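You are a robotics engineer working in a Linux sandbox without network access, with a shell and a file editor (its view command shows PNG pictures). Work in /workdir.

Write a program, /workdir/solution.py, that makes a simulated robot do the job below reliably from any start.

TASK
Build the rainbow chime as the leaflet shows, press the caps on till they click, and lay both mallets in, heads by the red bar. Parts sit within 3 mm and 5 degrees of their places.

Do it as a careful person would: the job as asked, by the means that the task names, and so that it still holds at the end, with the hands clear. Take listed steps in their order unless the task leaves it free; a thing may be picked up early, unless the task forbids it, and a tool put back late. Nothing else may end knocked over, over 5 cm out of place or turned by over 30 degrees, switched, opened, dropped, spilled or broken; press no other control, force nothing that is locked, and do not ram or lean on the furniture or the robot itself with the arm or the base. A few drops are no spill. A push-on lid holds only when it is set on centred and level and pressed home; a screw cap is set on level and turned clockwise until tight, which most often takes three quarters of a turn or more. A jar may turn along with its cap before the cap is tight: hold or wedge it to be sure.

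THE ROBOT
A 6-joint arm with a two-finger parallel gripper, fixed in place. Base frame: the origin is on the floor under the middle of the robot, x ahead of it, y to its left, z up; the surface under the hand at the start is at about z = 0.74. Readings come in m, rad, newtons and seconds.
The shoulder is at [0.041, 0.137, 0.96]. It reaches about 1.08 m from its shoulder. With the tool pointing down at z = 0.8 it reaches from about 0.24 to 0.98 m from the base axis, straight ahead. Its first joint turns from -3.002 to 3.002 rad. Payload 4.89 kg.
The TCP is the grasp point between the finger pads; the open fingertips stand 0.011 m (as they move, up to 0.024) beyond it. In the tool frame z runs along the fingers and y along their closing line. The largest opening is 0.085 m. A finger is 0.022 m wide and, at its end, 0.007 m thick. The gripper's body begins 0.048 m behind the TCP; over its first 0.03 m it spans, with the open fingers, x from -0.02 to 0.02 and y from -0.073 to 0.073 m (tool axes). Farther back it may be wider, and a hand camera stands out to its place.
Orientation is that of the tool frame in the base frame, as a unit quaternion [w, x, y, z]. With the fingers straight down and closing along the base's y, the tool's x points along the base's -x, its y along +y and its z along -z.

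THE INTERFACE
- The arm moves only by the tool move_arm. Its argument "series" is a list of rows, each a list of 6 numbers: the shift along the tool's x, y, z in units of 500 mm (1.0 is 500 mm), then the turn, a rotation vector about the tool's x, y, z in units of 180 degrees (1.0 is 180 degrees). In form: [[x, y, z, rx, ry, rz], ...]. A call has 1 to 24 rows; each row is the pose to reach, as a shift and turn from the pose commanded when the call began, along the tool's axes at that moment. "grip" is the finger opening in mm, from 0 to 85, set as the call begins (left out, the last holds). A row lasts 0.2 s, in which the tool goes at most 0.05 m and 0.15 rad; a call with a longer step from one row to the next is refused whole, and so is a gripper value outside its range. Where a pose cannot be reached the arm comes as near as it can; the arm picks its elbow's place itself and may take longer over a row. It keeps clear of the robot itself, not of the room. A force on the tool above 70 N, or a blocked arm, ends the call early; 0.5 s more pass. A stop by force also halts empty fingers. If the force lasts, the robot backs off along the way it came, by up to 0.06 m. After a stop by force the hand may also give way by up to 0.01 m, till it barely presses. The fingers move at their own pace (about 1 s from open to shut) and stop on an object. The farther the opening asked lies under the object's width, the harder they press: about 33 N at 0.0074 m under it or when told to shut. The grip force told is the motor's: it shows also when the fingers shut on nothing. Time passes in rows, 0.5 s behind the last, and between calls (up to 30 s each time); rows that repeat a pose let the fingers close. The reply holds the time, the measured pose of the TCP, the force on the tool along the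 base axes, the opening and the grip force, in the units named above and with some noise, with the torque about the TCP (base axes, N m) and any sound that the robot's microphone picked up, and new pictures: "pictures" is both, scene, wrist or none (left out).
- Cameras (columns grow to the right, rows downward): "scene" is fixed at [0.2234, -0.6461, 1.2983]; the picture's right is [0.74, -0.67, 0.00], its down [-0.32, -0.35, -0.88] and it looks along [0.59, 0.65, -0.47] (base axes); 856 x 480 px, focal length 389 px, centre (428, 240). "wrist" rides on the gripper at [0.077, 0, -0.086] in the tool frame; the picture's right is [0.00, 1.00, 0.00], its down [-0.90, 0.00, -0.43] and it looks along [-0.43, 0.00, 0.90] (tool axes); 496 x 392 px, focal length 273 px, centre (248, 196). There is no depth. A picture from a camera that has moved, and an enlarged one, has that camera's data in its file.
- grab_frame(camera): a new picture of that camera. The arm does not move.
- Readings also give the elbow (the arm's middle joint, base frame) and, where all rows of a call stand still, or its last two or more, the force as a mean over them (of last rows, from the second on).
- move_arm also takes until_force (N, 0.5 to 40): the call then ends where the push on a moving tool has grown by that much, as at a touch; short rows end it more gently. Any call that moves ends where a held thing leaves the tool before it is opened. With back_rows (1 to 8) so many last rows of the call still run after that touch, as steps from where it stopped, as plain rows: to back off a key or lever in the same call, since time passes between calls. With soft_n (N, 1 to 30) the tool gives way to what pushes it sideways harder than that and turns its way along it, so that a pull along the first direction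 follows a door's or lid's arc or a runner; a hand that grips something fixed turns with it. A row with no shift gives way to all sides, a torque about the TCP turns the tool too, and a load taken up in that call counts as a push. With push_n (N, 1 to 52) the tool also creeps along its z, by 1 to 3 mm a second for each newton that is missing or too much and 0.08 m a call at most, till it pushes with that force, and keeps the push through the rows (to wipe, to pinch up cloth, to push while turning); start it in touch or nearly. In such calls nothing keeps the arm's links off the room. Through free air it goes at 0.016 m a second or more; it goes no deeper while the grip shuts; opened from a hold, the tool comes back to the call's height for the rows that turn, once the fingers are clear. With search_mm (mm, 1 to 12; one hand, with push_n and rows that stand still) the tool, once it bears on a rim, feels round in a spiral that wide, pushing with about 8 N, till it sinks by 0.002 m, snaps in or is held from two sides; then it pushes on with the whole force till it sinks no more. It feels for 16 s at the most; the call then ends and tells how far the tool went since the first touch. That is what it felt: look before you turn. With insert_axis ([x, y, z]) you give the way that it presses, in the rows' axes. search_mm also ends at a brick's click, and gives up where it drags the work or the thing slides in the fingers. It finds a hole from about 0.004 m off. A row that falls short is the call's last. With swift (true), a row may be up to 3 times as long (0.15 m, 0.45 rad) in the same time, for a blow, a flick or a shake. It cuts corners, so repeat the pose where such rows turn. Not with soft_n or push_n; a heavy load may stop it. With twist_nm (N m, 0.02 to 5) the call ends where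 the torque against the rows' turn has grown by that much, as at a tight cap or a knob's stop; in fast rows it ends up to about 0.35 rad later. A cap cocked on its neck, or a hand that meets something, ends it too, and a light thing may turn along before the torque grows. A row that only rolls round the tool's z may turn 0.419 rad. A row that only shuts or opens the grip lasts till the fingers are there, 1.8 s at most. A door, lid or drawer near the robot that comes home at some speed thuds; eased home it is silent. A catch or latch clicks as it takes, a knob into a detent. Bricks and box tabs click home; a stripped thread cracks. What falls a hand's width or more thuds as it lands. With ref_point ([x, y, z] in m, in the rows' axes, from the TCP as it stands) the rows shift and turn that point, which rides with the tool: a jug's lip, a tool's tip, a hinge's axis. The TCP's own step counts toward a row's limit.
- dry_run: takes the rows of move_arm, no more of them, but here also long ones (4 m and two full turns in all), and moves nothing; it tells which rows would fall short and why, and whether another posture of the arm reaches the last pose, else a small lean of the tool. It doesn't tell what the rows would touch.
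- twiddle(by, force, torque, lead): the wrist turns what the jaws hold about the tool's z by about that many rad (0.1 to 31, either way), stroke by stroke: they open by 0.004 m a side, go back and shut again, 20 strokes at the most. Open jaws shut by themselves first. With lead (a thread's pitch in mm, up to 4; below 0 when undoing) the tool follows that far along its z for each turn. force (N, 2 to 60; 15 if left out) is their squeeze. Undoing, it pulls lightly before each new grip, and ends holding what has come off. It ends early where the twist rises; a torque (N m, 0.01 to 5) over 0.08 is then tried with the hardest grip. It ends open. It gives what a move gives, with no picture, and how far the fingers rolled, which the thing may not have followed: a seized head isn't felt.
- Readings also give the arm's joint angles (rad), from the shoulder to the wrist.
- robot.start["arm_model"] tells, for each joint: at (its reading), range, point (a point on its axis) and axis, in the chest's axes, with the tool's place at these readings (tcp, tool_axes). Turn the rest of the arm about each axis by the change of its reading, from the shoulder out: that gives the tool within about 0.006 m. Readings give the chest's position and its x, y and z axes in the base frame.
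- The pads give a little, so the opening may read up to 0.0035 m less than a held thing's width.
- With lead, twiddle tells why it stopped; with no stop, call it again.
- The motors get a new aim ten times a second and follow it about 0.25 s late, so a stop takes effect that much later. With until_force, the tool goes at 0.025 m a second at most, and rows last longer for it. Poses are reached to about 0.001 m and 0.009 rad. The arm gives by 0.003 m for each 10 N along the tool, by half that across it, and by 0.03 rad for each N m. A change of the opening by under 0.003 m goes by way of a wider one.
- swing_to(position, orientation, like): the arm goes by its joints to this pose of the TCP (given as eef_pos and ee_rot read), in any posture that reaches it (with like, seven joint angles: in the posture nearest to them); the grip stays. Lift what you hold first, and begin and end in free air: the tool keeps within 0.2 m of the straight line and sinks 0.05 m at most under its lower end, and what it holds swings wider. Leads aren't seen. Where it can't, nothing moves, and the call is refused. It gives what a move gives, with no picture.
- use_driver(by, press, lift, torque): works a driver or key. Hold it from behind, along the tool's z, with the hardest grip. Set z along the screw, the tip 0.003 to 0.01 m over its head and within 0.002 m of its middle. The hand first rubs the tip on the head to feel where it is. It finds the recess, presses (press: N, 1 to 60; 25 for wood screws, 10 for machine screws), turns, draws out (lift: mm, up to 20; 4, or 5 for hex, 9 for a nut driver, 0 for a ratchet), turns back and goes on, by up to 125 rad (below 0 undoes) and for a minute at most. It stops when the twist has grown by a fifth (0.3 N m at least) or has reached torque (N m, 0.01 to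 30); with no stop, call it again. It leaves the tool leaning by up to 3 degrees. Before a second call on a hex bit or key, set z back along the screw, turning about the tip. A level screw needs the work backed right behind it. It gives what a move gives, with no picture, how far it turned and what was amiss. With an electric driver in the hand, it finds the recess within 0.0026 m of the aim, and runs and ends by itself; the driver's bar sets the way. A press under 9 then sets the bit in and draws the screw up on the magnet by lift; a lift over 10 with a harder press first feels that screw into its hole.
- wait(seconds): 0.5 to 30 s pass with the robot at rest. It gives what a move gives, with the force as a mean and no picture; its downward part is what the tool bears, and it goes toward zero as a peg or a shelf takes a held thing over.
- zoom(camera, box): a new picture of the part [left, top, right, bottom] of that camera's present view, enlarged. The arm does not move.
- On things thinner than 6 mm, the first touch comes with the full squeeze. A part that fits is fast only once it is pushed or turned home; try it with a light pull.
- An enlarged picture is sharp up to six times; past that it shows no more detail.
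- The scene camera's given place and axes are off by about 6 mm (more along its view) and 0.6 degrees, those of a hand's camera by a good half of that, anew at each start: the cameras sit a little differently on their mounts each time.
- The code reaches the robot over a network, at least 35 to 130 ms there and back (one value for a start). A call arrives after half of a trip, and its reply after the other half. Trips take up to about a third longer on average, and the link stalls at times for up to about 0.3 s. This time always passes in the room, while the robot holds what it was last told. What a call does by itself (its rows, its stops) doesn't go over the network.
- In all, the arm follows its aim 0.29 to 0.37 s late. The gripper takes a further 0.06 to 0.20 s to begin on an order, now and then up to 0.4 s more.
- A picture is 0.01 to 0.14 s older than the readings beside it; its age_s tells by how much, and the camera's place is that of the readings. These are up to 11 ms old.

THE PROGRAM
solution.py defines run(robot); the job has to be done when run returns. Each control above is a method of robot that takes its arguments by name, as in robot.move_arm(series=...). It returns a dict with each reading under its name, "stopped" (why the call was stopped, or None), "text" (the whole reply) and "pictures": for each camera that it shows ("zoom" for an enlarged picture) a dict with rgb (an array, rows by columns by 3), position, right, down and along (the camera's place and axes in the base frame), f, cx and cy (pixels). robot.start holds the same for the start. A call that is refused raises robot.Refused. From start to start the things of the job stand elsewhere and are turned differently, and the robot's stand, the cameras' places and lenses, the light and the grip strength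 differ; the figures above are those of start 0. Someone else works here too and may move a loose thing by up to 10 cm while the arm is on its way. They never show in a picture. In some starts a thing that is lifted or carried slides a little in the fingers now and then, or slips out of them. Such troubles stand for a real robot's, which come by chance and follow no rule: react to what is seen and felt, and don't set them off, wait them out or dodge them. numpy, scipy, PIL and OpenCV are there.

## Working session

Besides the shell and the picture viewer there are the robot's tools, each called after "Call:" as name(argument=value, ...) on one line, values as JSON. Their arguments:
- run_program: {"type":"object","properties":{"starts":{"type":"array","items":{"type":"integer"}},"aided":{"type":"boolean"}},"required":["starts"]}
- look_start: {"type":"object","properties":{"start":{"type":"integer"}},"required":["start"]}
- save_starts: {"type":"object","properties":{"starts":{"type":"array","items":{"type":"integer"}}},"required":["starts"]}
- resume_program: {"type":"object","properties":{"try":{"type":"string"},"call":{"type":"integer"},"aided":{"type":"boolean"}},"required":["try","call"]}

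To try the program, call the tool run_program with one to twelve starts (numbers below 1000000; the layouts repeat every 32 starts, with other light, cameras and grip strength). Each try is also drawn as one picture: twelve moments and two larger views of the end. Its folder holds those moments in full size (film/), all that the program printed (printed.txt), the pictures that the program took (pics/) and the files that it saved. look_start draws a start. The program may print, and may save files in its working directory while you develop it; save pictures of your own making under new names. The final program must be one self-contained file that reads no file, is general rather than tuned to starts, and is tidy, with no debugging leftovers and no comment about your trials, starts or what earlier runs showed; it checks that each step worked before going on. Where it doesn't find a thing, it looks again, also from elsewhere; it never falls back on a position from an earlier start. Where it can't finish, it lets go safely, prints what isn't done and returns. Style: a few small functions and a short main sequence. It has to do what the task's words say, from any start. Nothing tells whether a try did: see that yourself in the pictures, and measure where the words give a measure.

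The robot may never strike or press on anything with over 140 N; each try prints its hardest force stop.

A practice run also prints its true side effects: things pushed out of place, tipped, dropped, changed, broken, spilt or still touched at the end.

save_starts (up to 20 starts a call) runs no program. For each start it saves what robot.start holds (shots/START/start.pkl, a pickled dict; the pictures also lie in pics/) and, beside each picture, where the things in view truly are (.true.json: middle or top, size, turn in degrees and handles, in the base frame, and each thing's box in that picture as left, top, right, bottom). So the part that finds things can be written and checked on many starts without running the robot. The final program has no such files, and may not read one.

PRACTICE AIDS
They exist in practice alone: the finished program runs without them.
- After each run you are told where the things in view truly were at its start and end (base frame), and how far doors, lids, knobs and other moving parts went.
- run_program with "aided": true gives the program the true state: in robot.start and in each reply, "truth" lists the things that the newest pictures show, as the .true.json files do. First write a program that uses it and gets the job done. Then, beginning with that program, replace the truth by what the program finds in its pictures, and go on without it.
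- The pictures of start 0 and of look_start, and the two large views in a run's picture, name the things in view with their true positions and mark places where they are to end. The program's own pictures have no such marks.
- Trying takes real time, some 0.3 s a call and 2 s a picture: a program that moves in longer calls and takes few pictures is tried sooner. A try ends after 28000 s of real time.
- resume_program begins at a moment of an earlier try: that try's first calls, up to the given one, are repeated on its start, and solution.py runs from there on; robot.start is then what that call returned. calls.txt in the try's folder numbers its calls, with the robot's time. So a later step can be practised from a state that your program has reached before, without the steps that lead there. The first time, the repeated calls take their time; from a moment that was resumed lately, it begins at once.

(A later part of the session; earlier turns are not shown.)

Call:
run_program(starts=[0], aided=true)

```text
start 0: the program ran to its end; ended at 313 s after 179 calls; force stops 0; side effects: none; picture: runs/007_start0/film.png
truly, at the start (base frame, m): chime base middle [0.759, 0.169, 0.769], turned -98.0 degrees; cork strip middle [0.721, -0.058, 0.754], turned -5.0 degrees; cork strip middle [0.717, -0.105, 0.754], turned -5.0 degrees; red chime bar middle [0.803, 0.462, 0.754], turned -87.0 degrees; orange chime bar middle [0.653, 0.455, 0.754], turned -87.0 degrees; yellow chime bar middle [0.903, 0.467, 0.754], turned -87.0 degrees; green chime bar middle [0.703, 0.458, 0.754], turned -87.0 degrees; teal chime bar middle [0.604, 0.453, 0.754], turned -87.0 degrees; blue chime bar middle [0.853, 0.465, 0.754], turned -87.0 degrees; purple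 chime bar middle [0.753, 0.46, 0.754], turned -87.0 degrees; mallet cradle middle [0.63, -0.289, 0.754], turned 133.0 degrees; mallet cradle middle [0.924, -0.261, 0.754], turned -45.0 degrees; chime mallet middle [0.538, 0.16, 0.764], turned -95.0 degrees; chime mallet middle [0.574, 0.157, 0.764], turned -95.0 degrees; pin cap middle [0.883, -0.149, 0.747], turned 121.0 degrees; pin cap middle [0.846, -0.322, 0.747], turned 119.0 degrees
truly, at the end (base frame, m): chime base middle [0.759, 0.169, 0.769], turned -98.0 degrees; cork strip middle [0.832, 0.159, 0.776], turned -101.0 degrees; cork strip middle [0.766, 0.169, 0.776], turned -96.0 degrees; red chime bar middle [0.803, 0.462, 0.754], turned -87.0 degrees; orange chime bar middle [0.81, 0.247, 0.784], turned -8.0 degrees; yellow chime bar middle [0.903, 0.467, 0.754], turned -87.0 degrees; green chime bar middle [0.798, 0.164, 0.784], turned -8.0 degrees; teal chime bar middle [0.604, 0.453, 0.754], turned -87.0 degrees; blue chime bar middle [0.853, 0.465, 0.754], turned -87.0 degrees; purple chime bar middle [0.753, 0.46, 0.754], turned -87.0 degrees; mallet cradle middle [0.677, 0.115, 0.764], turned 82.0 degrees; mallet cradle middle [0.696, 0.244, 0.764], turned -98.0 degrees; chime mallet middle [0.671, 0.19, 0.774], turned -98.0 degrees; chime mallet middle [0.704, 0.184, 0.774], turned -98.0 degrees; pin cap middle [0.848, 0.242, 0.797], turned 121.0 degrees; pin cap middle [0.832, 0.159, 0.797], turned 119.0 degrees
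M [-0.01, 0.01, 0.0] w 0.0095 32.7 None {'mean force': [0.1, -0.06, 0.13]}
open       t 288.0 uvz [-26.7 -97.9  35.2] cmd err [-1.4  0.1  0.1] F [0.6, -0.6, -0.2] M [-0.03, 0.04, -0.02] w 0.0198 0.2 None {'mean force': [0.16, 0.07, -0.27]}
up         t 289.2 uvz [-27.8 -96.   83.6] cmd err [ 0.6  1.  -1.5] F [-0.1, -0.7, -0.5] M [0.01, -0.01, -0.02] w 0.0198 0.0 None 
go         t 290.7 uvz [  19.8 -260.2  110.4] cmd err [-1.1  1.3 -0.5] F [0.2, -0.5, -0.7] M [0.01, -0.02, 0.02] w 0.0235 0.1 None 
go         t 291.9 uvz [  20.8 -257.5   43.8] cmd err [ 1.5 -0.1  1. ] F [-0.1, 0.7, -0.3] M [0.01, 0.01, 0.01] w 0.0235 0.1 None 
go         t 293.8 uvz [  20.7 -259.    23.3] cmd err [-0.   0.2  0.5] F [-0.3, -0.6, 0.8] M [-0.02, 0.0, 0.02] w 0.0235 0.0 None 
shut       t 295.4 uvz [  20.7 -259.    23.3] cmd err [-0.   0.2  0.5] F [0.1, -0.6, -0.3] M [-0.02, 0.02, 0.0] w 0.0097 32.8 None {'mean force': [-0.15, 0.07, 0.15]}
lift       t 297.0 uvz [  20.1 -261.   102.1] cmd err [-1.9  1.1  1.2] F [0.5, -0.1, -0.4] M [-0.02, -0.03, -0.03] w 0.0097 32.3 None {'mean force': [-0.75, -0.07, 0.16]}
go         t 298.5 uvz [ -30.3 -133.8  100.4] cmd err [-2.3  3.2  0.4] F [0.2, 0.4, -0.4] M [-0.01, 0.05, -0.03] w 0.0097 32.8 None 
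go         t 300.0 uvz [ -29.2 -131.8   48.5] cmd err [-0.5  1.8  2. ] F [-0.7, -0.3, 0.1] M [0.02, 0.0, -0.02] w 0.0097 33.0 None 
down       t 302.9 uvz [ -28.9 -131.    38.6] cmd err [0.2 1.4 2.1] F [0.0, -0.8, 0.5] M [0.02, -0.02, -0.01] w 0.0097 33.0 None 
down       t 305.8 uvz [ -28.1 -130.8   33.6] cmd err [0.3 0.6 5.1] F [0.3, 1.0, 1.4] M [-0.05, 0.01, 0.0] w 0.0097 33.1 stopped in row 11: the force on the tool changed by as much as was asked; the commanded pose now lies on the row's line, as far along as the tool got {'stopped in row 11': "the force on the tool changed by as much as was asked; the commanded pose now lies on the row's line, as far along as the tool got"}
still      t 307.1 uvz [ -28.1 -130.8   33.6] cmd err [0. 0. 0.] F [0.4, 0.0, 0.4] M [0.0, 0.04, 0.01] w 0.0097 32.6 None {'mean force': [-0.11, 0.17, 0.43]}
open       t 308.4 uvz [ -28.1 -130.8   33.6] cmd err [0. 0. 0.] F [0.1, 0.7, -1.2] M [0.04, -0.01, 0.0] w 0.0206 0.2 None {'mean force': [-0.04, -0.08, 0.3]}
up         t 309.6 uvz [ -28.6 -131.7   81.8] cmd err [-0.8  0.6 -1.8] F [0.1, -0.1, -0.8] M [0.05, 0.01, 0.04] w 0.0206 0.2 None 
go         t 312.6 uvz [ -0.2 -29.8 200.6] cmd err [0.2 0.1 0.6] F [0.2, -0.5, -1.0] M [-0.01, -0.03, 0.01] w 0.0851 0.0 None
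```

```bash
cd /workdir; cat runs/007*/printed.txt | sed 's/  */ /g' | grep -v '^go\|^up\|^lift' | cut -c1-260
```

```text
down t 10.5 uvz [ 338.6 -152.3 5.2] cmd err [0. 0.3 1.3] F [-0.3, -0.3, 2.1] M [-0.01, -0.03, -0.01] w 0.0163 0.1 None 
down t 11.7 uvz [ 338.7 -152.3 5.2] cmd err [0. 0.2 5.3] F [0.6, 0.2, 0.1] M [-0.01, -0.04, 0.02] w 0.0163 0.0 stopped in row 3: the force on the tool changed by as much as was asked; the commanded pose now lies on the row's line, as far along as the tool got 
down t 22.2 uvz [ 339.8 -152.1 3.8] cmd err [ 0.1 -0.9 -0.1] F [0.6, -0.2, 0.4] M [0.0, 0.01, 0.02] w 0.04 0.1 None 
down t 23.4 uvz [ 339.2 -151.7 3.3] cmd err [ 0.5 -0.4 3.4] F [0.1, 0.5, -0.3] M [-0.02, 0.0, 0.01] w 0.04 0.0 stopped in row 3: the force on the tool changed by as much as was asked; the commanded pose now lies on the row's line, as far along as the tool got 
shut t 30.8 uvz [229.9 -46.1 17.3] cmd err [-0.2 1. 0.3] F [0.4, -0.2, -0.3] M [0.0, 0.01, -0.02] w 0.0159 32.6 None {'mean force': [-0.11, 0.01, 0.05]}
down t 41.1 uvz [-0.1 33.2 59.4] cmd err [-0.4 0.2 0.4] F [0.2, -0.2, 0.4] M [-0.04, -0.02, -0.02] w 0.0159 32.6 None 
still t 42.5 uvz [-0.1 33.2 59.5] cmd err [-0.4 0.2 0.5] F [0.4, 0.4, 0.4] M [0.02, -0.02, 0.01] w 0.0159 33.2 None {'mean force': [0.04, -0.32, -0.38]}
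down t 45.4 uvz [-0.7 33.7 39.5] cmd err [0.2 0.7 0.5] F [0.4, -0.4, 0.2] M [-0.07, -0.03, -0.02] w 0.0159 33.1 None 
down t 47.6 uvz [-0.2 33.2 39.6] cmd err [-0.4 0.3 8.6] F [0.1, 1.2, 0.7] M [-0.06, -0.02, -0.01] w 0.0159 33.0 stopped in row 8: the force on the tool changed by as much as was asked; the commanded pose now lies on the row's line, as far along as the tool got
still t 48.9 uvz [-0.1 33.3 39.7] cmd err [ 0.1 -0.1 0.1] F [-0.6, 0.2, 0.0] M [-0.05, 0.0, 0.01] w 0.0159 33.1 None {'mean force': [-0.17, -0.22, 0.42]}
open t 50.3 uvz [ 0.4 33.8 39.6] cmd err [ 0.5 -0.7 0. ] F [0.3, 0.3, -0.3] M [-0.02, 0.04, 0.02] w 0.0244 0.0 None {'mean force': [0.1, 0.25, -0.18]}
shut t 59.2 uvz [277. -42.6 15.9] cmd err [ 0.6 0.8 -1.1] F [0.4, 1.1, 0.5] M [0.0, 0.04, 0.02] w 0.0159 32.6 None {'mean force': [-0.05, -0.08, 0.18]}
down t 68.3 uvz [ -0.6 -33.3 53.7] cmd err [0.4 0.5 2.7] F [-1.2, -0.6, -0.6] M [0.02, 0.04, 0.03] w 0.0159 32.9 stopped in row 11: the force on the tool changed by as much as was asked; the commanded pose now lies on the row's line, as far along as the tool g
still t 69.6 uvz [ -0.6 -33.2 53.7] cmd err [0.1 0. 0. ] F [0.1, 0.0, 0.3] M [0.0, 0.02, 0.02] w 0.0159 33.2 None {'mean force': [0.01, 0.12, -0.26]}
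down t 71.7 uvz [ 0.3 -33.5 41.5] cmd err [-0.3 -0.8 -0.2] F [-0.4, 0.2, 0.6] M [-0.01, 0.02, -0.02] w 0.0159 32.6 None 
down t 75.7 uvz [ 0. -33.3 37.8] cmd err [-0.1 -0.6 4.1] F [1.6, 0.0, 0.7] M [0.03, -0.02, 0.07] w 0.0159 33.1 stopped in row 17: the force on the tool changed by as much as was asked; the commanded pose now lies on the row's line, as far along as the tool got
still t 77.0 uvz [ 0.1 -33.3 37.8] cmd err [ 0. -0.1 0. ] F [-1.2, 0.0, -0.4] M [-0.01, -0.05, 0.03] w 0.0159 33.1 None {'mean force': [0.17, 0.07, 0.3]}
open t 78.2 uvz [ 0.1 -33.3 37.8] cmd err [ 0. -0.1 0. ] F [0.6, -0.2, -0.5] M [-0.01, 0.01, -0.02] w 0.0245 0.1 None {'mean force': [0.35, 0.17, -0.02]}
shut t 87.7 uvz [-268. -185.5 14.3] cmd err [0.4 0.4 0.3] F [0.1, -0.1, 0.2] M [0.01, 0.01, -0.04] w 0.0246 33.0 None {'mean force': [0.13, -0.15, 0.28]}
down t 97.6 uvz [-84.6 -0.5 56.9] cmd err [-0.4 0.7 0.9] F [1.6, -0.2, -0.1] M [0.0, 0.0, 0.01] w 0.0246 33.0 None 
still t 99.0 uvz [-84.6 -0.5 56.8] cmd err [-0.4 0.7 0.8] F [0.8, -0.5, -0.4] M [0.01, 0.0, -0.03] w 0.0246 32.6 None {'mean force': [0.54, -0.36, -0.38]}
down t 103.1 uvz [-84.5 -0.7 48.1] cmd err [-0.6 0.6 0.1] F [0.7, 0.2, 0.3] M [-0.01, 0.01, 0.01] w 0.0246 32.4 None 
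down t 106.7 uvz [-84.6 -0.5 44.6] cmd err [-0.4 0.7 4.6] F [1.4, -0.4, 1.7] M [0.01, 0.02, 0.02] w 0.0246 32.6 stopped in row 15: the force on the tool changed by as much as was asked; the commanded pose now lies on the row's line, as far along as the tool go
still t 108.0 uvz [-84. -0.9 44.6] cmd err [-0.4 -0.5 0. ] F [0.4, 1.1, 0.1] M [0.04, 0.03, -0.04] w 0.0246 32.8 None {'mean force': [0.67, 0.28, -0.01]}
open t 109.8 uvz [-84. -0.8 44.6] cmd err [-0.3 -0.5 0. ] F [0.3, 0.7, 0.6] M [-0.01, -0.01, 0.02] w 0.0325 0.0 None {'mean force': [0.07, -0.07, -0.22]}
shut t 117.9 uvz [-277.1 -136.6 13.9] cmd err [ 0.1 -0.2 -0.1] F [-0.7, 0.0, 1.0] M [0.03, 0.04, 0.02] w 0.0252 32.6 None {'mean force': [-0.02, 0.04, 0.29]}
down t 127.9 uvz [ 0.3 0.5 55.4] cmd err [ 0.4 -0.4 -0.6] F [-0.4, 0.3, -0.9] M [0.01, 0.0, 0.01] w 0.0252 32.9 None 
still t 129.3 uvz [ 0.3 0.5 55.6] cmd err [ 0.4 -0.4 -0.4] F [0.1, -0.4, -1.4] M [0.0, 0.01, -0.02] w 0.0252 32.8 None {'mean force': [0.08, 0.19, -0.62]}
down t 133.4 uvz [ 0.3 -0.6 47.6] cmd err [-0.6 -0.2 -0.4] F [0.1, 0.5, -0.7] M [0.0, 0.0, -0.01] w 0.0252 32.9 None 
down t 136.8 uvz [ 0.2 -0.5 43.8] cmd err [-0.5 -0.1 3.8] F [1.0, -0.4, 0.5] M [0.03, 0.03, 0.0] w 0.0252 33.5 stopped in row 14: the force on the tool changed by as much as was asked; the commanded pose now lies on the row's line, as far along as the tool got
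still t 138.2 uvz [ 0.2 -0.6 43.9] cmd err [-0.1 0. 0.1] F [-0.9, -0.8, 1.4] M [0.0, 0.04, 0.0] w 0.0252 33.1 None {'mean force': [0.29, 0.09, 0.58]}
open t 139.9 uvz [ 0.2 -0.6 43.9] cmd err [-0.1 0. 0.1] F [-0.4, 0.1, 0.6] M [0.03, 0.02, -0.01] w 0.0323 0.1 None {'mean force': [0.04, -0.01, 0.0]}
shut t 148.7 uvz [474.2 116.1 8. ] cmd err [ 1. 0.1 -0.5] F [-0.1, -0.8, 0.3] M [-0.02, 0.0, 0.02] w 0.015 32.7 None {'mean force': [0.18, -0.22, 0.07]}
down t 159.0 uvz [-0. 34.5 60.3] cmd err [ 0.9 -0.1 -0.2] F [0.6, 0.4, 0.2] M [0.03, -0.01, -0.01] w 0.015 32.6 None 
still t 160.3 uvz [-0. 34.5 60.4] cmd err [ 0.9 -0.1 -0.1] F [-0.6, 0.4, -1.1] M [0.02, 0.04, 0.01] w 0.015 32.3 None {'mean force': [-0.38, 0.12, -0.16]}
down t 162.5 uvz [ 0.5 33.9 58.2] cmd err [ 0.2 -0.5 0.7] F [1.2, 2.4, 2.3] M [0.06, -0.04, 0.02] w 0.015 32.9 None 
still t 163.8 uvz [ 0.5 33.9 58.2] cmd err [ 0.2 -0.5 0.7] F [0.4, 1.5, 2.1] M [0.03, -0.03, 0.01] w 0.015 32.5 None {'mean force': [1.36, 2.17, 2.06]}
down t 165.9 uvz [-0. 34.5 58.1] cmd err [ 0.9 -0.1 3.6] F [-1.4, 0.2, 5.7] M [-0.02, 0.04, 0.04] w 0.015 32.7 None 
still t 167.3 uvz [-0.2 34.6 58.1] cmd err [1. 0.1 3.6] F [-1.6, -0.3, 6.4] M [0.0, 0.04, 0.0] w 0.015 32.7 None {'mean force': [-1.25, -0.26, 6.5]}
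down t 168.9 uvz [ 0.2 34. 57.2] cmd err [ 0.3 -0.2 5.7] F [0.6, 1.7, 0.8] M [0.03, -0.01, -0.03] w 0.015 32.7 stopped in row 5: the force on the tool changed by as much as was asked; the commanded pose now lies on the row's line, as far along as the tool got 
still t 170.3 uvz [ 0.1 34. 57.2] cmd err [0. 0.1 0. ] F [0.2, 1.0, 0.6] M [-0.02, -0.02, -0.01] w 0.015 32.5 None {'mean force': [0.48, 0.26, 0.24]}
open t 171.7 uvz [ 0.1 34. 57.2] cmd err [0. 0.1 0. ] F [0.4, 0.4, 0.4] M [0.02, 0.02, 0.03] w 0.0236 0.0 None {'mean force': [-0.16, 0.16, 0.29]}
shut t 179.4 uvz [297.4 128.6 9.8] cmd err [0.9 0.1 1.3] F [-0.5, 0.2, -0.5] M [-0.02, 0.0, -0.01] w 0.0149 33.5 None {'mean force': [-0.04, 0.0, 0.03]}
down t 189.2 uvz [-84.2 37.3 61.6] cmd err [0.1 0.1 1.1] F [0.6, -0.5, -0.3] M [0.01, -0.04, 0.06] w 0.0149 32.6 None 
still t 190.5 uvz [-84.2 37.3 61.7] cmd err [0.1 0.1 1.2] F [0.7, -0.1, 0.7] M [-0.02, -0.03, -0.03] w 0.0149 33.2 None {'mean force': [0.21, -0.55, -0.03]}
down t 192.7 uvz [-83.8 37.6 60.1] cmd err [ 0.3 -0.3 2.6] F [0.0, 1.1, 2.9] M [-0.04, 0.0, 0.03] w 0.0149 32.1 None 
still t 194.0 uvz [-83.7 37.6 60.1] cmd err [ 0.3 -0.4 2.6] F [0.3, 0.5, 3.0] M [0.0, 0.02, -0.01] w 0.0149 32.6 None {'mean force': [0.37, 0.56, 2.65]}
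down t 196.1 uvz [-83.9 37.5 58.8] cmd err [ 0.2 -0.2 4.3] F [0.1, 1.1, 7.9] M [0.03, 0.03, 0.02] w 0.0149 33.0 None {'heard': 'snap'}
still t 197.5 uvz [-83.9 37.6 58.8] cmd err [ 0.3 -0.2 4.3] F [-0.8, 0.5, 7.3] M [0.02, 0.02, 0.01] w 0.0149 33.1 None {'mean force': [-0.31, 0.77, 8.08]}
down t 199.6 uvz [-84. 37.5 58.7] cmd err [ 0.3 -0.1 7.2] F [-3.0, -0.3, 11.7] M [0.0, 0.08, -0.01] w 0.0149 33.2 None 
still t 200.9 uvz [-84. 37.5 58.7] cmd err [ 0.3 -0.1 7.2] F [-3.2, -0.9, 13.3] M [-0.01, 0.07, -0.02] w 0.0149 32.9 None {'mean force': [-2.93, -0.2, 13.58]}
open t 202.6 uvz [-84. 37.5 58.6] cmd err [ 0.3 -0.1 7.1] F [-0.4, -0.6, 0.0] M [0.02, -0.02, 0.01] w 0.0237 0.0 None {'mean force': [0.39, 0.25, 0.2]}
shut t 213.7 uvz [ 471.6 -102.5 18.7] cmd err [0.8 0.1 1.2] F [-0.3, 1.0, -1.0] M [-0.01, -0.02, 0.01] w 0.0138 32.5 None {'mean force': [-0.14, -0.15, 0.0]}
down t 224.8 uvz [ 65.4 -113.8 35. ] cmd err [ 0.3 -0.5 2.5] F [1.4, -0.7, 2.4] M [0.02, 0.05, -0.02] w 0.0138 33.3 None 
still t 226.2 uvz [ 65.4 -113.8 34.9] cmd err [ 0.3 -0.5 2.4] F [1.9, 0.1, 2.8] M [0.03, 0.03, 0.0] w 0.0138 32.3 None {'mean force': [1.37, 0.04, 1.95]}
down t 228.7 uvz [ 65.3 -113.4 30.8] cmd err [ 0.7 -0.4 2.3] F [1.3, -0.2, -0.6] M [-0.02, 0.0, 0.01] w 0.0138 33.0 None 
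still t 230.1 uvz [ 65.3 -113.4 30.8] cmd err [ 0.7 -0.4 2.3] F [0.3, 0.3, -0.6] M [0.01, 0.03, -0.01] w 0.0138 33.1 None {'mean force': [0.64, 0.08, -0.01]}
down t 232.6 uvz [ 65.1 -113.5 28.4] cmd err [ 0.6 -0.2 3.9] F [1.5, -2.0, 7.2] M [-0.04, -0.09, 0.02] w 0.0138 32.3 None 
still t 233.9 uvz [ 65.1 -113.5 28.4] cmd err [ 0.6 -0.2 3.9] F [1.3, -2.2, 6.4] M [-0.06, -0.06, 0.03] w 0.0138 32.9 None {'mean force': [1.0, -1.73, 6.94]}
open t 235.7 uvz [ 65. -113.5 28.5] cmd err [ 0.6 -0.1 4. ] F [1.2, -0.3, -0.6] M [0.01, 0.0, 0.01] w 0.024 0.0 None {'mean force': [0.2, -0.06, 0.07]}
shut t 244.2 uvz [402.4 184.6 19.1] cmd err [0.4 0.3 1.6] F [-1.1, 0.2, 0.4] M [0.0, -0.01, 0.05] w 0.0141 33.1 None {'mean force': [0.02, -0.19, 0.33]}
down t 255.9 uvz [ -64.8 -113.7 33.8] cmd err [ 0.4 -0.3 1.3] F [1.8, -1.3, -0.9] M [-0.03, -0.06, 0.04] w 0.0141 32.5 None 
still t 257.3 uvz [ -65. -113.7 33.8] cmd err [ 0.4 -0.1 1.3] F [1.6, -1.1, -0.6] M [-0.02, -0.05, 0.02] w 0.0141 33.0 None {'mean force': [2.22, -0.93, -0.26]}
down t 259.8 uvz [ -64.6 -113.7 30.3] cmd err [ 0.3 -0.5 1.8] F [3.9, -1.0, 1.4] M [-0.02, -0.08, 0.02] w 0.0141 32.3 None 
still t 261.2 uvz [ -64.6 -113.7 30.1] cmd err [ 0.3 -0.5 1.6] F [4.1, -0.4, 0.9] M [-0.01, -0.06, 0.03] w 0.0141 32.9 None {'mean force': [3.2, -0.41, 1.01]}
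down t 263.7 uvz [ -64.5 -113.8 28.9] cmd err [ 0.2 -0.6 4.4] F [3.1, 0.2, 6.6] M [-0.03, -0.12, 0.0] w 0.0141 32.8 None 
still t 265.0 uvz [ -64.7 -113.7 28.9] cmd err [ 0.3 -0.4 4.4] F [1.9, -1.5, 6.6] M [-0.09, -0.11, 0.01] w 0.0141 33.1 None {'mean force': [1.88, -0.58, 6.51]}
open t 266.8 uvz [ -64.7 -113.8 28.9] cmd err [ 0.2 -0.4 4.4] F [-0.2, -0.9, 0.0] M [0.02, 0.0, -0.01] w 0.0241 0.0 None {'mean force': [0.18, 0.04, 0.6]}
shut t 275.5 uvz [ 18. -222.1 25.3] cmd err [0.9 0.6 2.5] F [-0.2, 0.0, -0.7] M [-0.01, 0.0, -0.02] w 0.0095 32.8 None {'mean force': [0.05, -0.1, 0.2]}
down t 283.1 uvz [-27.5 -97.5 38.8] cmd err [-0.5 0.1 2.3] F [0.4, 0.9, -0.4] M [0.05, -0.02, 0.03] w 0.0095 33.1 None 
down t 284.9 uvz [-26.8 -96.5 35.1] cmd err [ 0.4 -0.8 6.6] F [0.8, 0.1, 1.1] M [0.01, 0.0, -0.02] w 0.0095 32.6 stopped in row 6: the force on the tool changed by as much as was asked; the commanded pose now lies on the row's line, as far along as the tool go
still t 286.2 uvz [-26.7 -97.9 35.1] cmd err [-1.4 0.1 0. ] F [-1.6, -0.3, 0.5] M [-0.01, 0.01, 0.0] w 0.0095 32.7 None {'mean force': [0.1, -0.06, 0.13]}
open t 288.0 uvz [-26.7 -97.9 35.2] cmd err [-1.4 0.1 0.1] F [0.6, -0.6, -0.2] M [-0.03, 0.04, -0.02] w 0.0198 0.2 None {'mean force': [0.16, 0.07, -0.27]}
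shut t 295.4 uvz [ 20.7 -259. 23.3] cmd err [-0. 0.2 0.5] F [0.1, -0.6, -0.3] M [-0.02, 0.02, 0.0] w 0.0097 32.8 None {'mean force': [-0.15, 0.07, 0.15]}
down t 302.9 uvz [ -28.9 -131. 38.6] cmd err [0.2 1.4 2.1] F [0.0, -0.8, 0.5] M [0.02, -0.02, -0.01] w 0.0097 33.0 None 
down t 305.8 uvz [ -28.1 -130.8 33.6] cmd err [0.3 0.6 5.1] F [0.3, 1.0, 1.4] M [-0.05, 0.01, 0.0] w 0.0097 33.1 stopped in row 11: the force on the tool changed by as much as was asked; the commanded pose now lies on the row's line, as far along as the tool g
still t 307.1 uvz [ -28.1 -130.8 33.6] cmd err [0. 0. 0.] F [0.4, 0.0, 0.4] M [0.0, 0.04, 0.01] w 0.0097 32.6 None {'mean force': [-0.11, 0.17, 0.43]}
open t 308.4 uvz [ -28.1 -130.8 33.6] cmd err [0. 0. 0.] F [0.1, 0.7, -1.2] M [0.04, -0.01, 0.0] w 0.0206 0.2 None {'mean force': [-0.04, -0.08, 0.3]}
```

```bash
cd /workdir; ls; ls dev runs; cat dev/base_lib.py; cat dev/ex5.py; cat dev/off.py; cat dev/mont.py
```

```text
dev
pics
runs
shots
solution.py
start0
tmp
dev:
base_lib.py
cal1.py
cal2.py
ex1.py
ex2.py
ex3.py
ex4.py
ex5.py
mont.py
off.py

runs:
002_start0
003_start0
004_start0
005_start0
006_start0
006_start1
006_start11
006_start12
006_start13
006_start14
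006_start2
006_start3
006_start4
006_start5
006_start8
006_start9
007_start0
import numpy as np, pickle, cv2
from scipy.spatial.transform import Rotation as Ro
np.set_printoptions(precision=4, suppress=True, linewidth=200)
LOG=[]
def qR(q): return Ro.from_quat([q[1],q[2],q[3],q[0]]).as_matrix()
DOWN=np.diag([-1.,1,-1])
def ori(yaw=0,lean=0,side=0):
    return Ro.from_euler('z',yaw,degrees=True).as_matrix()@DOWN@Ro.from_euler('y',-lean,degrees=True).as_matrix()@Ro.from_euler('x',side,degrees=True).as_matrix()
class Arm:
    def __init__(s,robot):
        s.r=robot; s.last=robot.start
        s.p=np.array(robot.start['eef_pos']); s.R=qR(robot.start['ee_rot'])
        s.n=0
    def log(s,tag,r):
        d={k:v for k,v in r.items()}
        d['tag']=tag; d['cmd']=(s.p.copy(),s.R.copy())
        LOG.append(d)
        return r
    def go(s,p,R=None,tag='go',step=0.048,hold=0,**kw):
        p=np.array(p,float); R=s.R if R is None else R
        while True:
            d=s.R.T@(p-s.p); w=Ro.from_matrix(s.R.T@R).as_rotvec()
            n=int(max(1,np.ceil(np.linalg.norm(d)/step),np.ceil(np.linalg.norm(w)/0.145)))
            m=min(n,24-hold)
            rows=[list(np.r_[d*k/n/0.5,w*k/n/np.pi]) for k in range(1,m+1)]
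            rows+=[rows[-1]]*hold
            k2=dict(kw)
            if m<n: k2.pop('pictures',None)
            r=s.r.move_arm(series=rows,**k2)
            s.p=s.p+s.R@d*m/n; s.R=s.R@Ro.from_rotvec(w*m/n).as_matrix()
            s.last=r; s.log(tag,r)
            e=np.array(r['eef_pos'])-s.p; ew=Ro.from_matrix(qR(r['ee_rot'])@s.R.T).as_rotvec()
            if 0: print(tag,'t',r['clock'],'err mm',np.round(e*1000,1),'rot mrad',np.round(ew*1000,1),'F',r['ft_force'],'w',r['width'],r['grip_force'],r['stopped'])
            if m==n or r['stopped']: return r
    def zoom(s,box,tag='zoom',cam='wrist'):
        r=s.r.zoom(camera=cam,box=[int(b) for b in box]); return s.log(tag,r)
    def grab(s,tag='grab',cam='wrist'):
        r=s.r.grab_frame(camera=cam); return s.log(tag,r)
def proj(pic,P):
    d=np.asarray(P)-np.array(pic['position']); z=d@np.array(pic['along'])
    return np.stack([pic['cx']+pic['f']*(d@np.array(pic['right']))/z,pic['cy']+pic['f']*(d@np.array(pic['down']))/z],-1)
def box_at(uv,k):
    w,h=496/k,392/k
    x=np.clip(uv[0]-w/2,0,496-w); y=np.clip(uv[1]-h/2,0,392-h)
    return [x,y,x+w,y+h]
def dump():
    pickle.dump(LOG,open('log.pkl','wb'))
def run(robot):
    a=Arm(robot); a.log('start',robot.start)
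    o=np.array([0.7995,0.1644,0.7591])-[.0006,.0006,0]; U=ori(-98.171)@[-1,0,0]; V=np.cross([0,0,1],U); Zz=np.array([0,0,1.])
    B=lambda u,v,z: o+(u*U+v*V+z*Zz)*1e-3
    TB=0.7411
    def rep(tag,r):
        e=np.array(r['eef_pos'])
        extra={k:v for k,v in r.items() if k not in('stopped','text','clock','eef_pos','ee_rot','ft_force','moment','width','grip_force','joint angles','elbow','chest position','chest axes','truth','pictures',"joints allow a turn about the tool's z of")}
        print(f"{tag:10s} t {r['clock']} uvz",np.round(np.array([U,V,Zz])@(e-o)*1e3,1),'cmd err',np.round((e-a.p)*1e3,1),'F',r['ft_force'],'M',r['moment'],'w',r['width'],r['grip_force'],r['stopped'],extra or '')
    def go(p,R=None,tag='go',**k):
        r=a.go(p,R,tag=tag,**k); rep(tag,r)
        if r['stopped'] or 'push_n' in k or 'soft_n' in k: a.p=np.array(r['eef_pos'])
        return r
    def down(dz,f,step,tag='down',**k):
        return go(a.p-Zz*dz,tag=tag,step=step,until_force=f,**k)
    def pick(xy,yaw,tipz,op,tip,k=2):
        go([*xy,0.87],ori(yaw),grip=op)
        go([*xy,tipz+tip+.02],pictures='wrist')
        go([*xy,tipz+tip],step=.005,hold=1,pictures='wrist')
        go(a.p,grip=0,tag='shut',pictures='wrist'); a.zoom(box_at((240,260),k))
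        go([*xy,0.86],tag='lift',hold=2,pictures='wrist');a.zoom(box_at((240,260),k))
    def release(op):
        go(a.p,grip=op,tag='open',pictures='wrist'); go(a.p+Zz*.05,tag='up',pictures='both')
    try:
        # table touch with shut fingers
        go([.6,-.15,.9],ori(0),grip=16); go([.6,-.15,.775]); down(.012,3,.0005); down(.004,3,.0005); go(a.p+Zz*.1)
        go(a.p,grip=40);go([.6,-.15,.775]); down(.012,3,.0005); down(.004,3,.0005); go(a.p+Zz*.1)
        for xy,s in(((0.7208,-0.0582),1),((0.7168,-0.1051),-1)):
            pick(xy,-5,TB+.0115,30,.0235)
            R=ori(-98.171-s*2.5)
            go(B(0,s*33.6,100),R); go(B(0,s*33.6,25+35+s*4+3),pictures='wrist',hold=1,step=.02)
            down(.008,3,.0005); go(a.p,tag='still',hold=2,pictures='wrist')
            down(.016+s*.004,6,.002); down(.008,6,.0005); go(a.p,tag='still',hold=2,pictures='wrist')
            release(24)
        for xy,k in(((0.653,0.455),-2),((0.703,0.4577),0)):
            pick(xy,-87,TB+.009,36,.023)
            go(B(42*k,0,100),ori(-8.171)); go(B(42*k,0,22+39+3),pictures='wrist',hold=1,step=.02)
            down(.008,3,.0005); go(a.p,tag='still',hold=2,pictures='wrist')
            down(.008,3,.0005);  down(.008,6,.0005); go(a.p,tag='still',hold=2,pictures='wrist')
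            release(32)
        for xy,k in(((0.8454,-0.3222),0),((0.883,-0.149),-2)):
            pick(xy,0,TB+.003,30,.0235,5)
            go(B(42*k,33.6-1.833*k,100),ori(0)); go(B(42*k,33.6-1.833*k,26.5+39+3),pictures='wrist',hold=1,step=.02)
            down(.008,3,.0005); go(a.p,tag='still',hold=2,pictures='wrist')
            for i in range(3): down(.003,8,.0005); go(a.p,tag='still',hold=2)
            a.zoom(box_at((240,260),5))
            release(24)
        for xy,yaw,u in(((0.6296,-0.2885),43.3,65),((0.924,-0.261),45,-65)):
            pick(xy,yaw,TB+.012,30,.0235,2)
            go(B(u,-114.1,100),ori(-8.171)); go(B(u,-114.1,35.5+3),pictures='wrist',hold=1,step=.02)
            down(.006,3,.0005); go(a.p,tag='still',hold=2,pictures='wrist')
            for i in range(2): down(.004,8,.0005); go(a.p,tag='still',hold=2)
            release(24)
        for c,v in(((0.574,0.157),-97),((0.538,0.160),-131)):
            ax=ori(-94.6)@[-1,0,0]
            xy=np.array(c)-ax[:2]*.02
            pick(xy,-94.6,TB+.017,24,.0238,1.5)
            go(B(-27.5,v,100),ori(-98.171)); go(B(-27.5,v,16.2-7.5+23.8+14),pictures='wrist',hold=1,step=.02)
            down(.010,3,.001); down(.008,3,.0005); go(a.p,tag='still',hold=2,pictures='wrist')
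            release(20)
        go(B(0,-30,200),ori(-8),grip=85,pictures='both')
    finally: dump()
import pickle,numpy as np,cv2,sys,glob
from scipy.spatial.transform import Rotation as Ro
from scipy.optimize import least_squares
np.set_printoptions(precision=4,suppress=True,linewidth=200)
X0=np.array([2.543e-3,0.62e-3,1.61e-3,0.43e-3,2.46e-3,4.75e-3])
def load(n): return pickle.load(open(glob.glob(f'/workdir/runs/{n}*/log.pkl')[0],'rb'))
def cam(w,x=X0):
    Rc=np.array([w['right'],w['down'],w['along']]).T; Rc=Ro.from_matrix(Rc).as_matrix()
    return Rc@Ro.from_rotvec(x[3:6]).as_matrix(), np.array(w['position'])+Rc@x[:3]
def proj(w,P,x=X0):
    R,p=cam(w,x); d=(P-p)@R
    return d[...,:2]/d[...,2:]*w['f']+[w['cx']-.5,w['cy']-.5]
def ray(w,uv,x=X0):
    R,p=cam(w,x); return p,R@np.array([(uv[0]+.5-w['cx'])/w['f'],(uv[1]+.5-w['cy'])/w['f'],1])
def back(w,uv,z,x=X0):
    p,d=ray(w,uv,x); return p+d*(z-p[2])/d[2]
def tri(obs,x=X0):
    A=np.zeros((3,3));b=np.zeros(3)
    for w,uv in obs:
        p,d=ray(w,uv,x); d/=np.linalg.norm(d); M=np.eye(3)-np.outer(d,d); A+=M;b+=M@p
    return np.linalg.solve(A,b)
def rect(w,o,ex,ey,rx,ry,res,x=X0,grid=None):
    a=np.arange(rx[0],rx[1],res); b=np.arange(ry[1],ry[0],-res)
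    P=o+a[None,:,None]*ex+b[:,None,None]*ey
    uv=proj(w,P,x).astype(np.float32)
    im=cv2.remap(w['rgb'],uv[...,0],uv[...,1],cv2.INTER_CUBIC)
    if grid:
        for g in np.arange(np.ceil(rx[0]/grid)*grid,rx[1],grid):
            X=int(round((g-rx[0])/res)); im[::6,min(X,im.shape[1]-1)]=(0,255,255); cv2.putText(im,f'{g*1e3:.0f}',(X+1,10),0,.35,(255,255,255))
        for g in np.arange(np.ceil(ry[0]/grid)*grid,ry[1],grid):
            Y=int(round((ry[1]-g)/res)); im[min(Y,im.shape[0]-1),::6]=(0,255,255); cv2.putText(im,f'{g*1e3:.0f}',(1,Y-1),0,.35,(255,255,255))
    return im
def save(n,im): cv2.imwrite('/workdir/tmp/'+n+'.png',im[...,::-1])
def axes(deg):
    a=np.radians(deg); return np.array([np.cos(a),np.sin(a),0]),np.array([-np.sin(a),np.cos(a),0])
Z=np.array([0,0,1.])
def qR(q): return Ro.from_quat([q[1],q[2],q[3],q[0]]).as_matrix()
def fk(m,q):
    R=np.eye(3);t=np.zeros(3);ax=[];pt=[]
    for i in (0,1,3,4,5,6):
        a=R@np.array(m['axis'][i]);a/=np.linalg.norm(a);p=R@np.array(m['point'][i])+t
        Q=Ro.from_rotvec(a*(q[i]-m['at'][i])).as_matrix(); R=Q@R; t=Q@(t-p)+p; ax.append(a);pt.append(p)
    tcp=R@np.array(m['tcp'])+t
    J=np.array([np.r_[np.cross(a,tcp-p),a] for a,p in zip(ax,pt)]).T
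    return tcp+[0,0,.96],R@np.array(m['tool_axes']).T,J
import sys
from PIL import Image, ImageDraw
def mont(files,out,cols=3,size=(496,392)):
    rows=(len(files)+cols-1)//cols
    W=Image.new('RGB',(cols*size[0],rows*size[1]))
    for i,f in enumerate(files):
        im=Image.open(f).convert('RGB'); 
        s=min(size[0]/im.width,size[1]/im.height); im=im.resize((int(im.width*s),int(im.height*s)),Image.LANCZOS)
        ImageDraw.Draw(im).text((2,2),f.split('/')[-1],fill=(255,255,0))
        W.paste(im,(i%cols*size[0],i//cols*size[1]))
    W.save(out)
if __name__=='__main__':
    import glob,os
    d=glob.glob('/workdir/runs/'+sys.argv[1]+'*')[0]
    cols=int(os.environ.get('C',3)); sc=float(os.environ.get('S',1))
    fs=[]
    for n in sys.argv[2:]:
        if '-' in n:
            a,b=map(int,n.split('-')); ns=range(a,b+1)
            for k in ns: fs+=sorted(glob.glob(f'{d}/pics/{k:03d}_*.png'))
        else:
            k=n.rstrip('swz'); suf=n[len(k):]
            fs+=sorted(glob.glob(f'{d}/pics/{int(k):03d}_{suf}*.png'))
    mont(fs,os.environ.get('O','/workdir/tmp/m.png'),min(cols,len(fs)),(int(496*sc),int(392*sc)))
```

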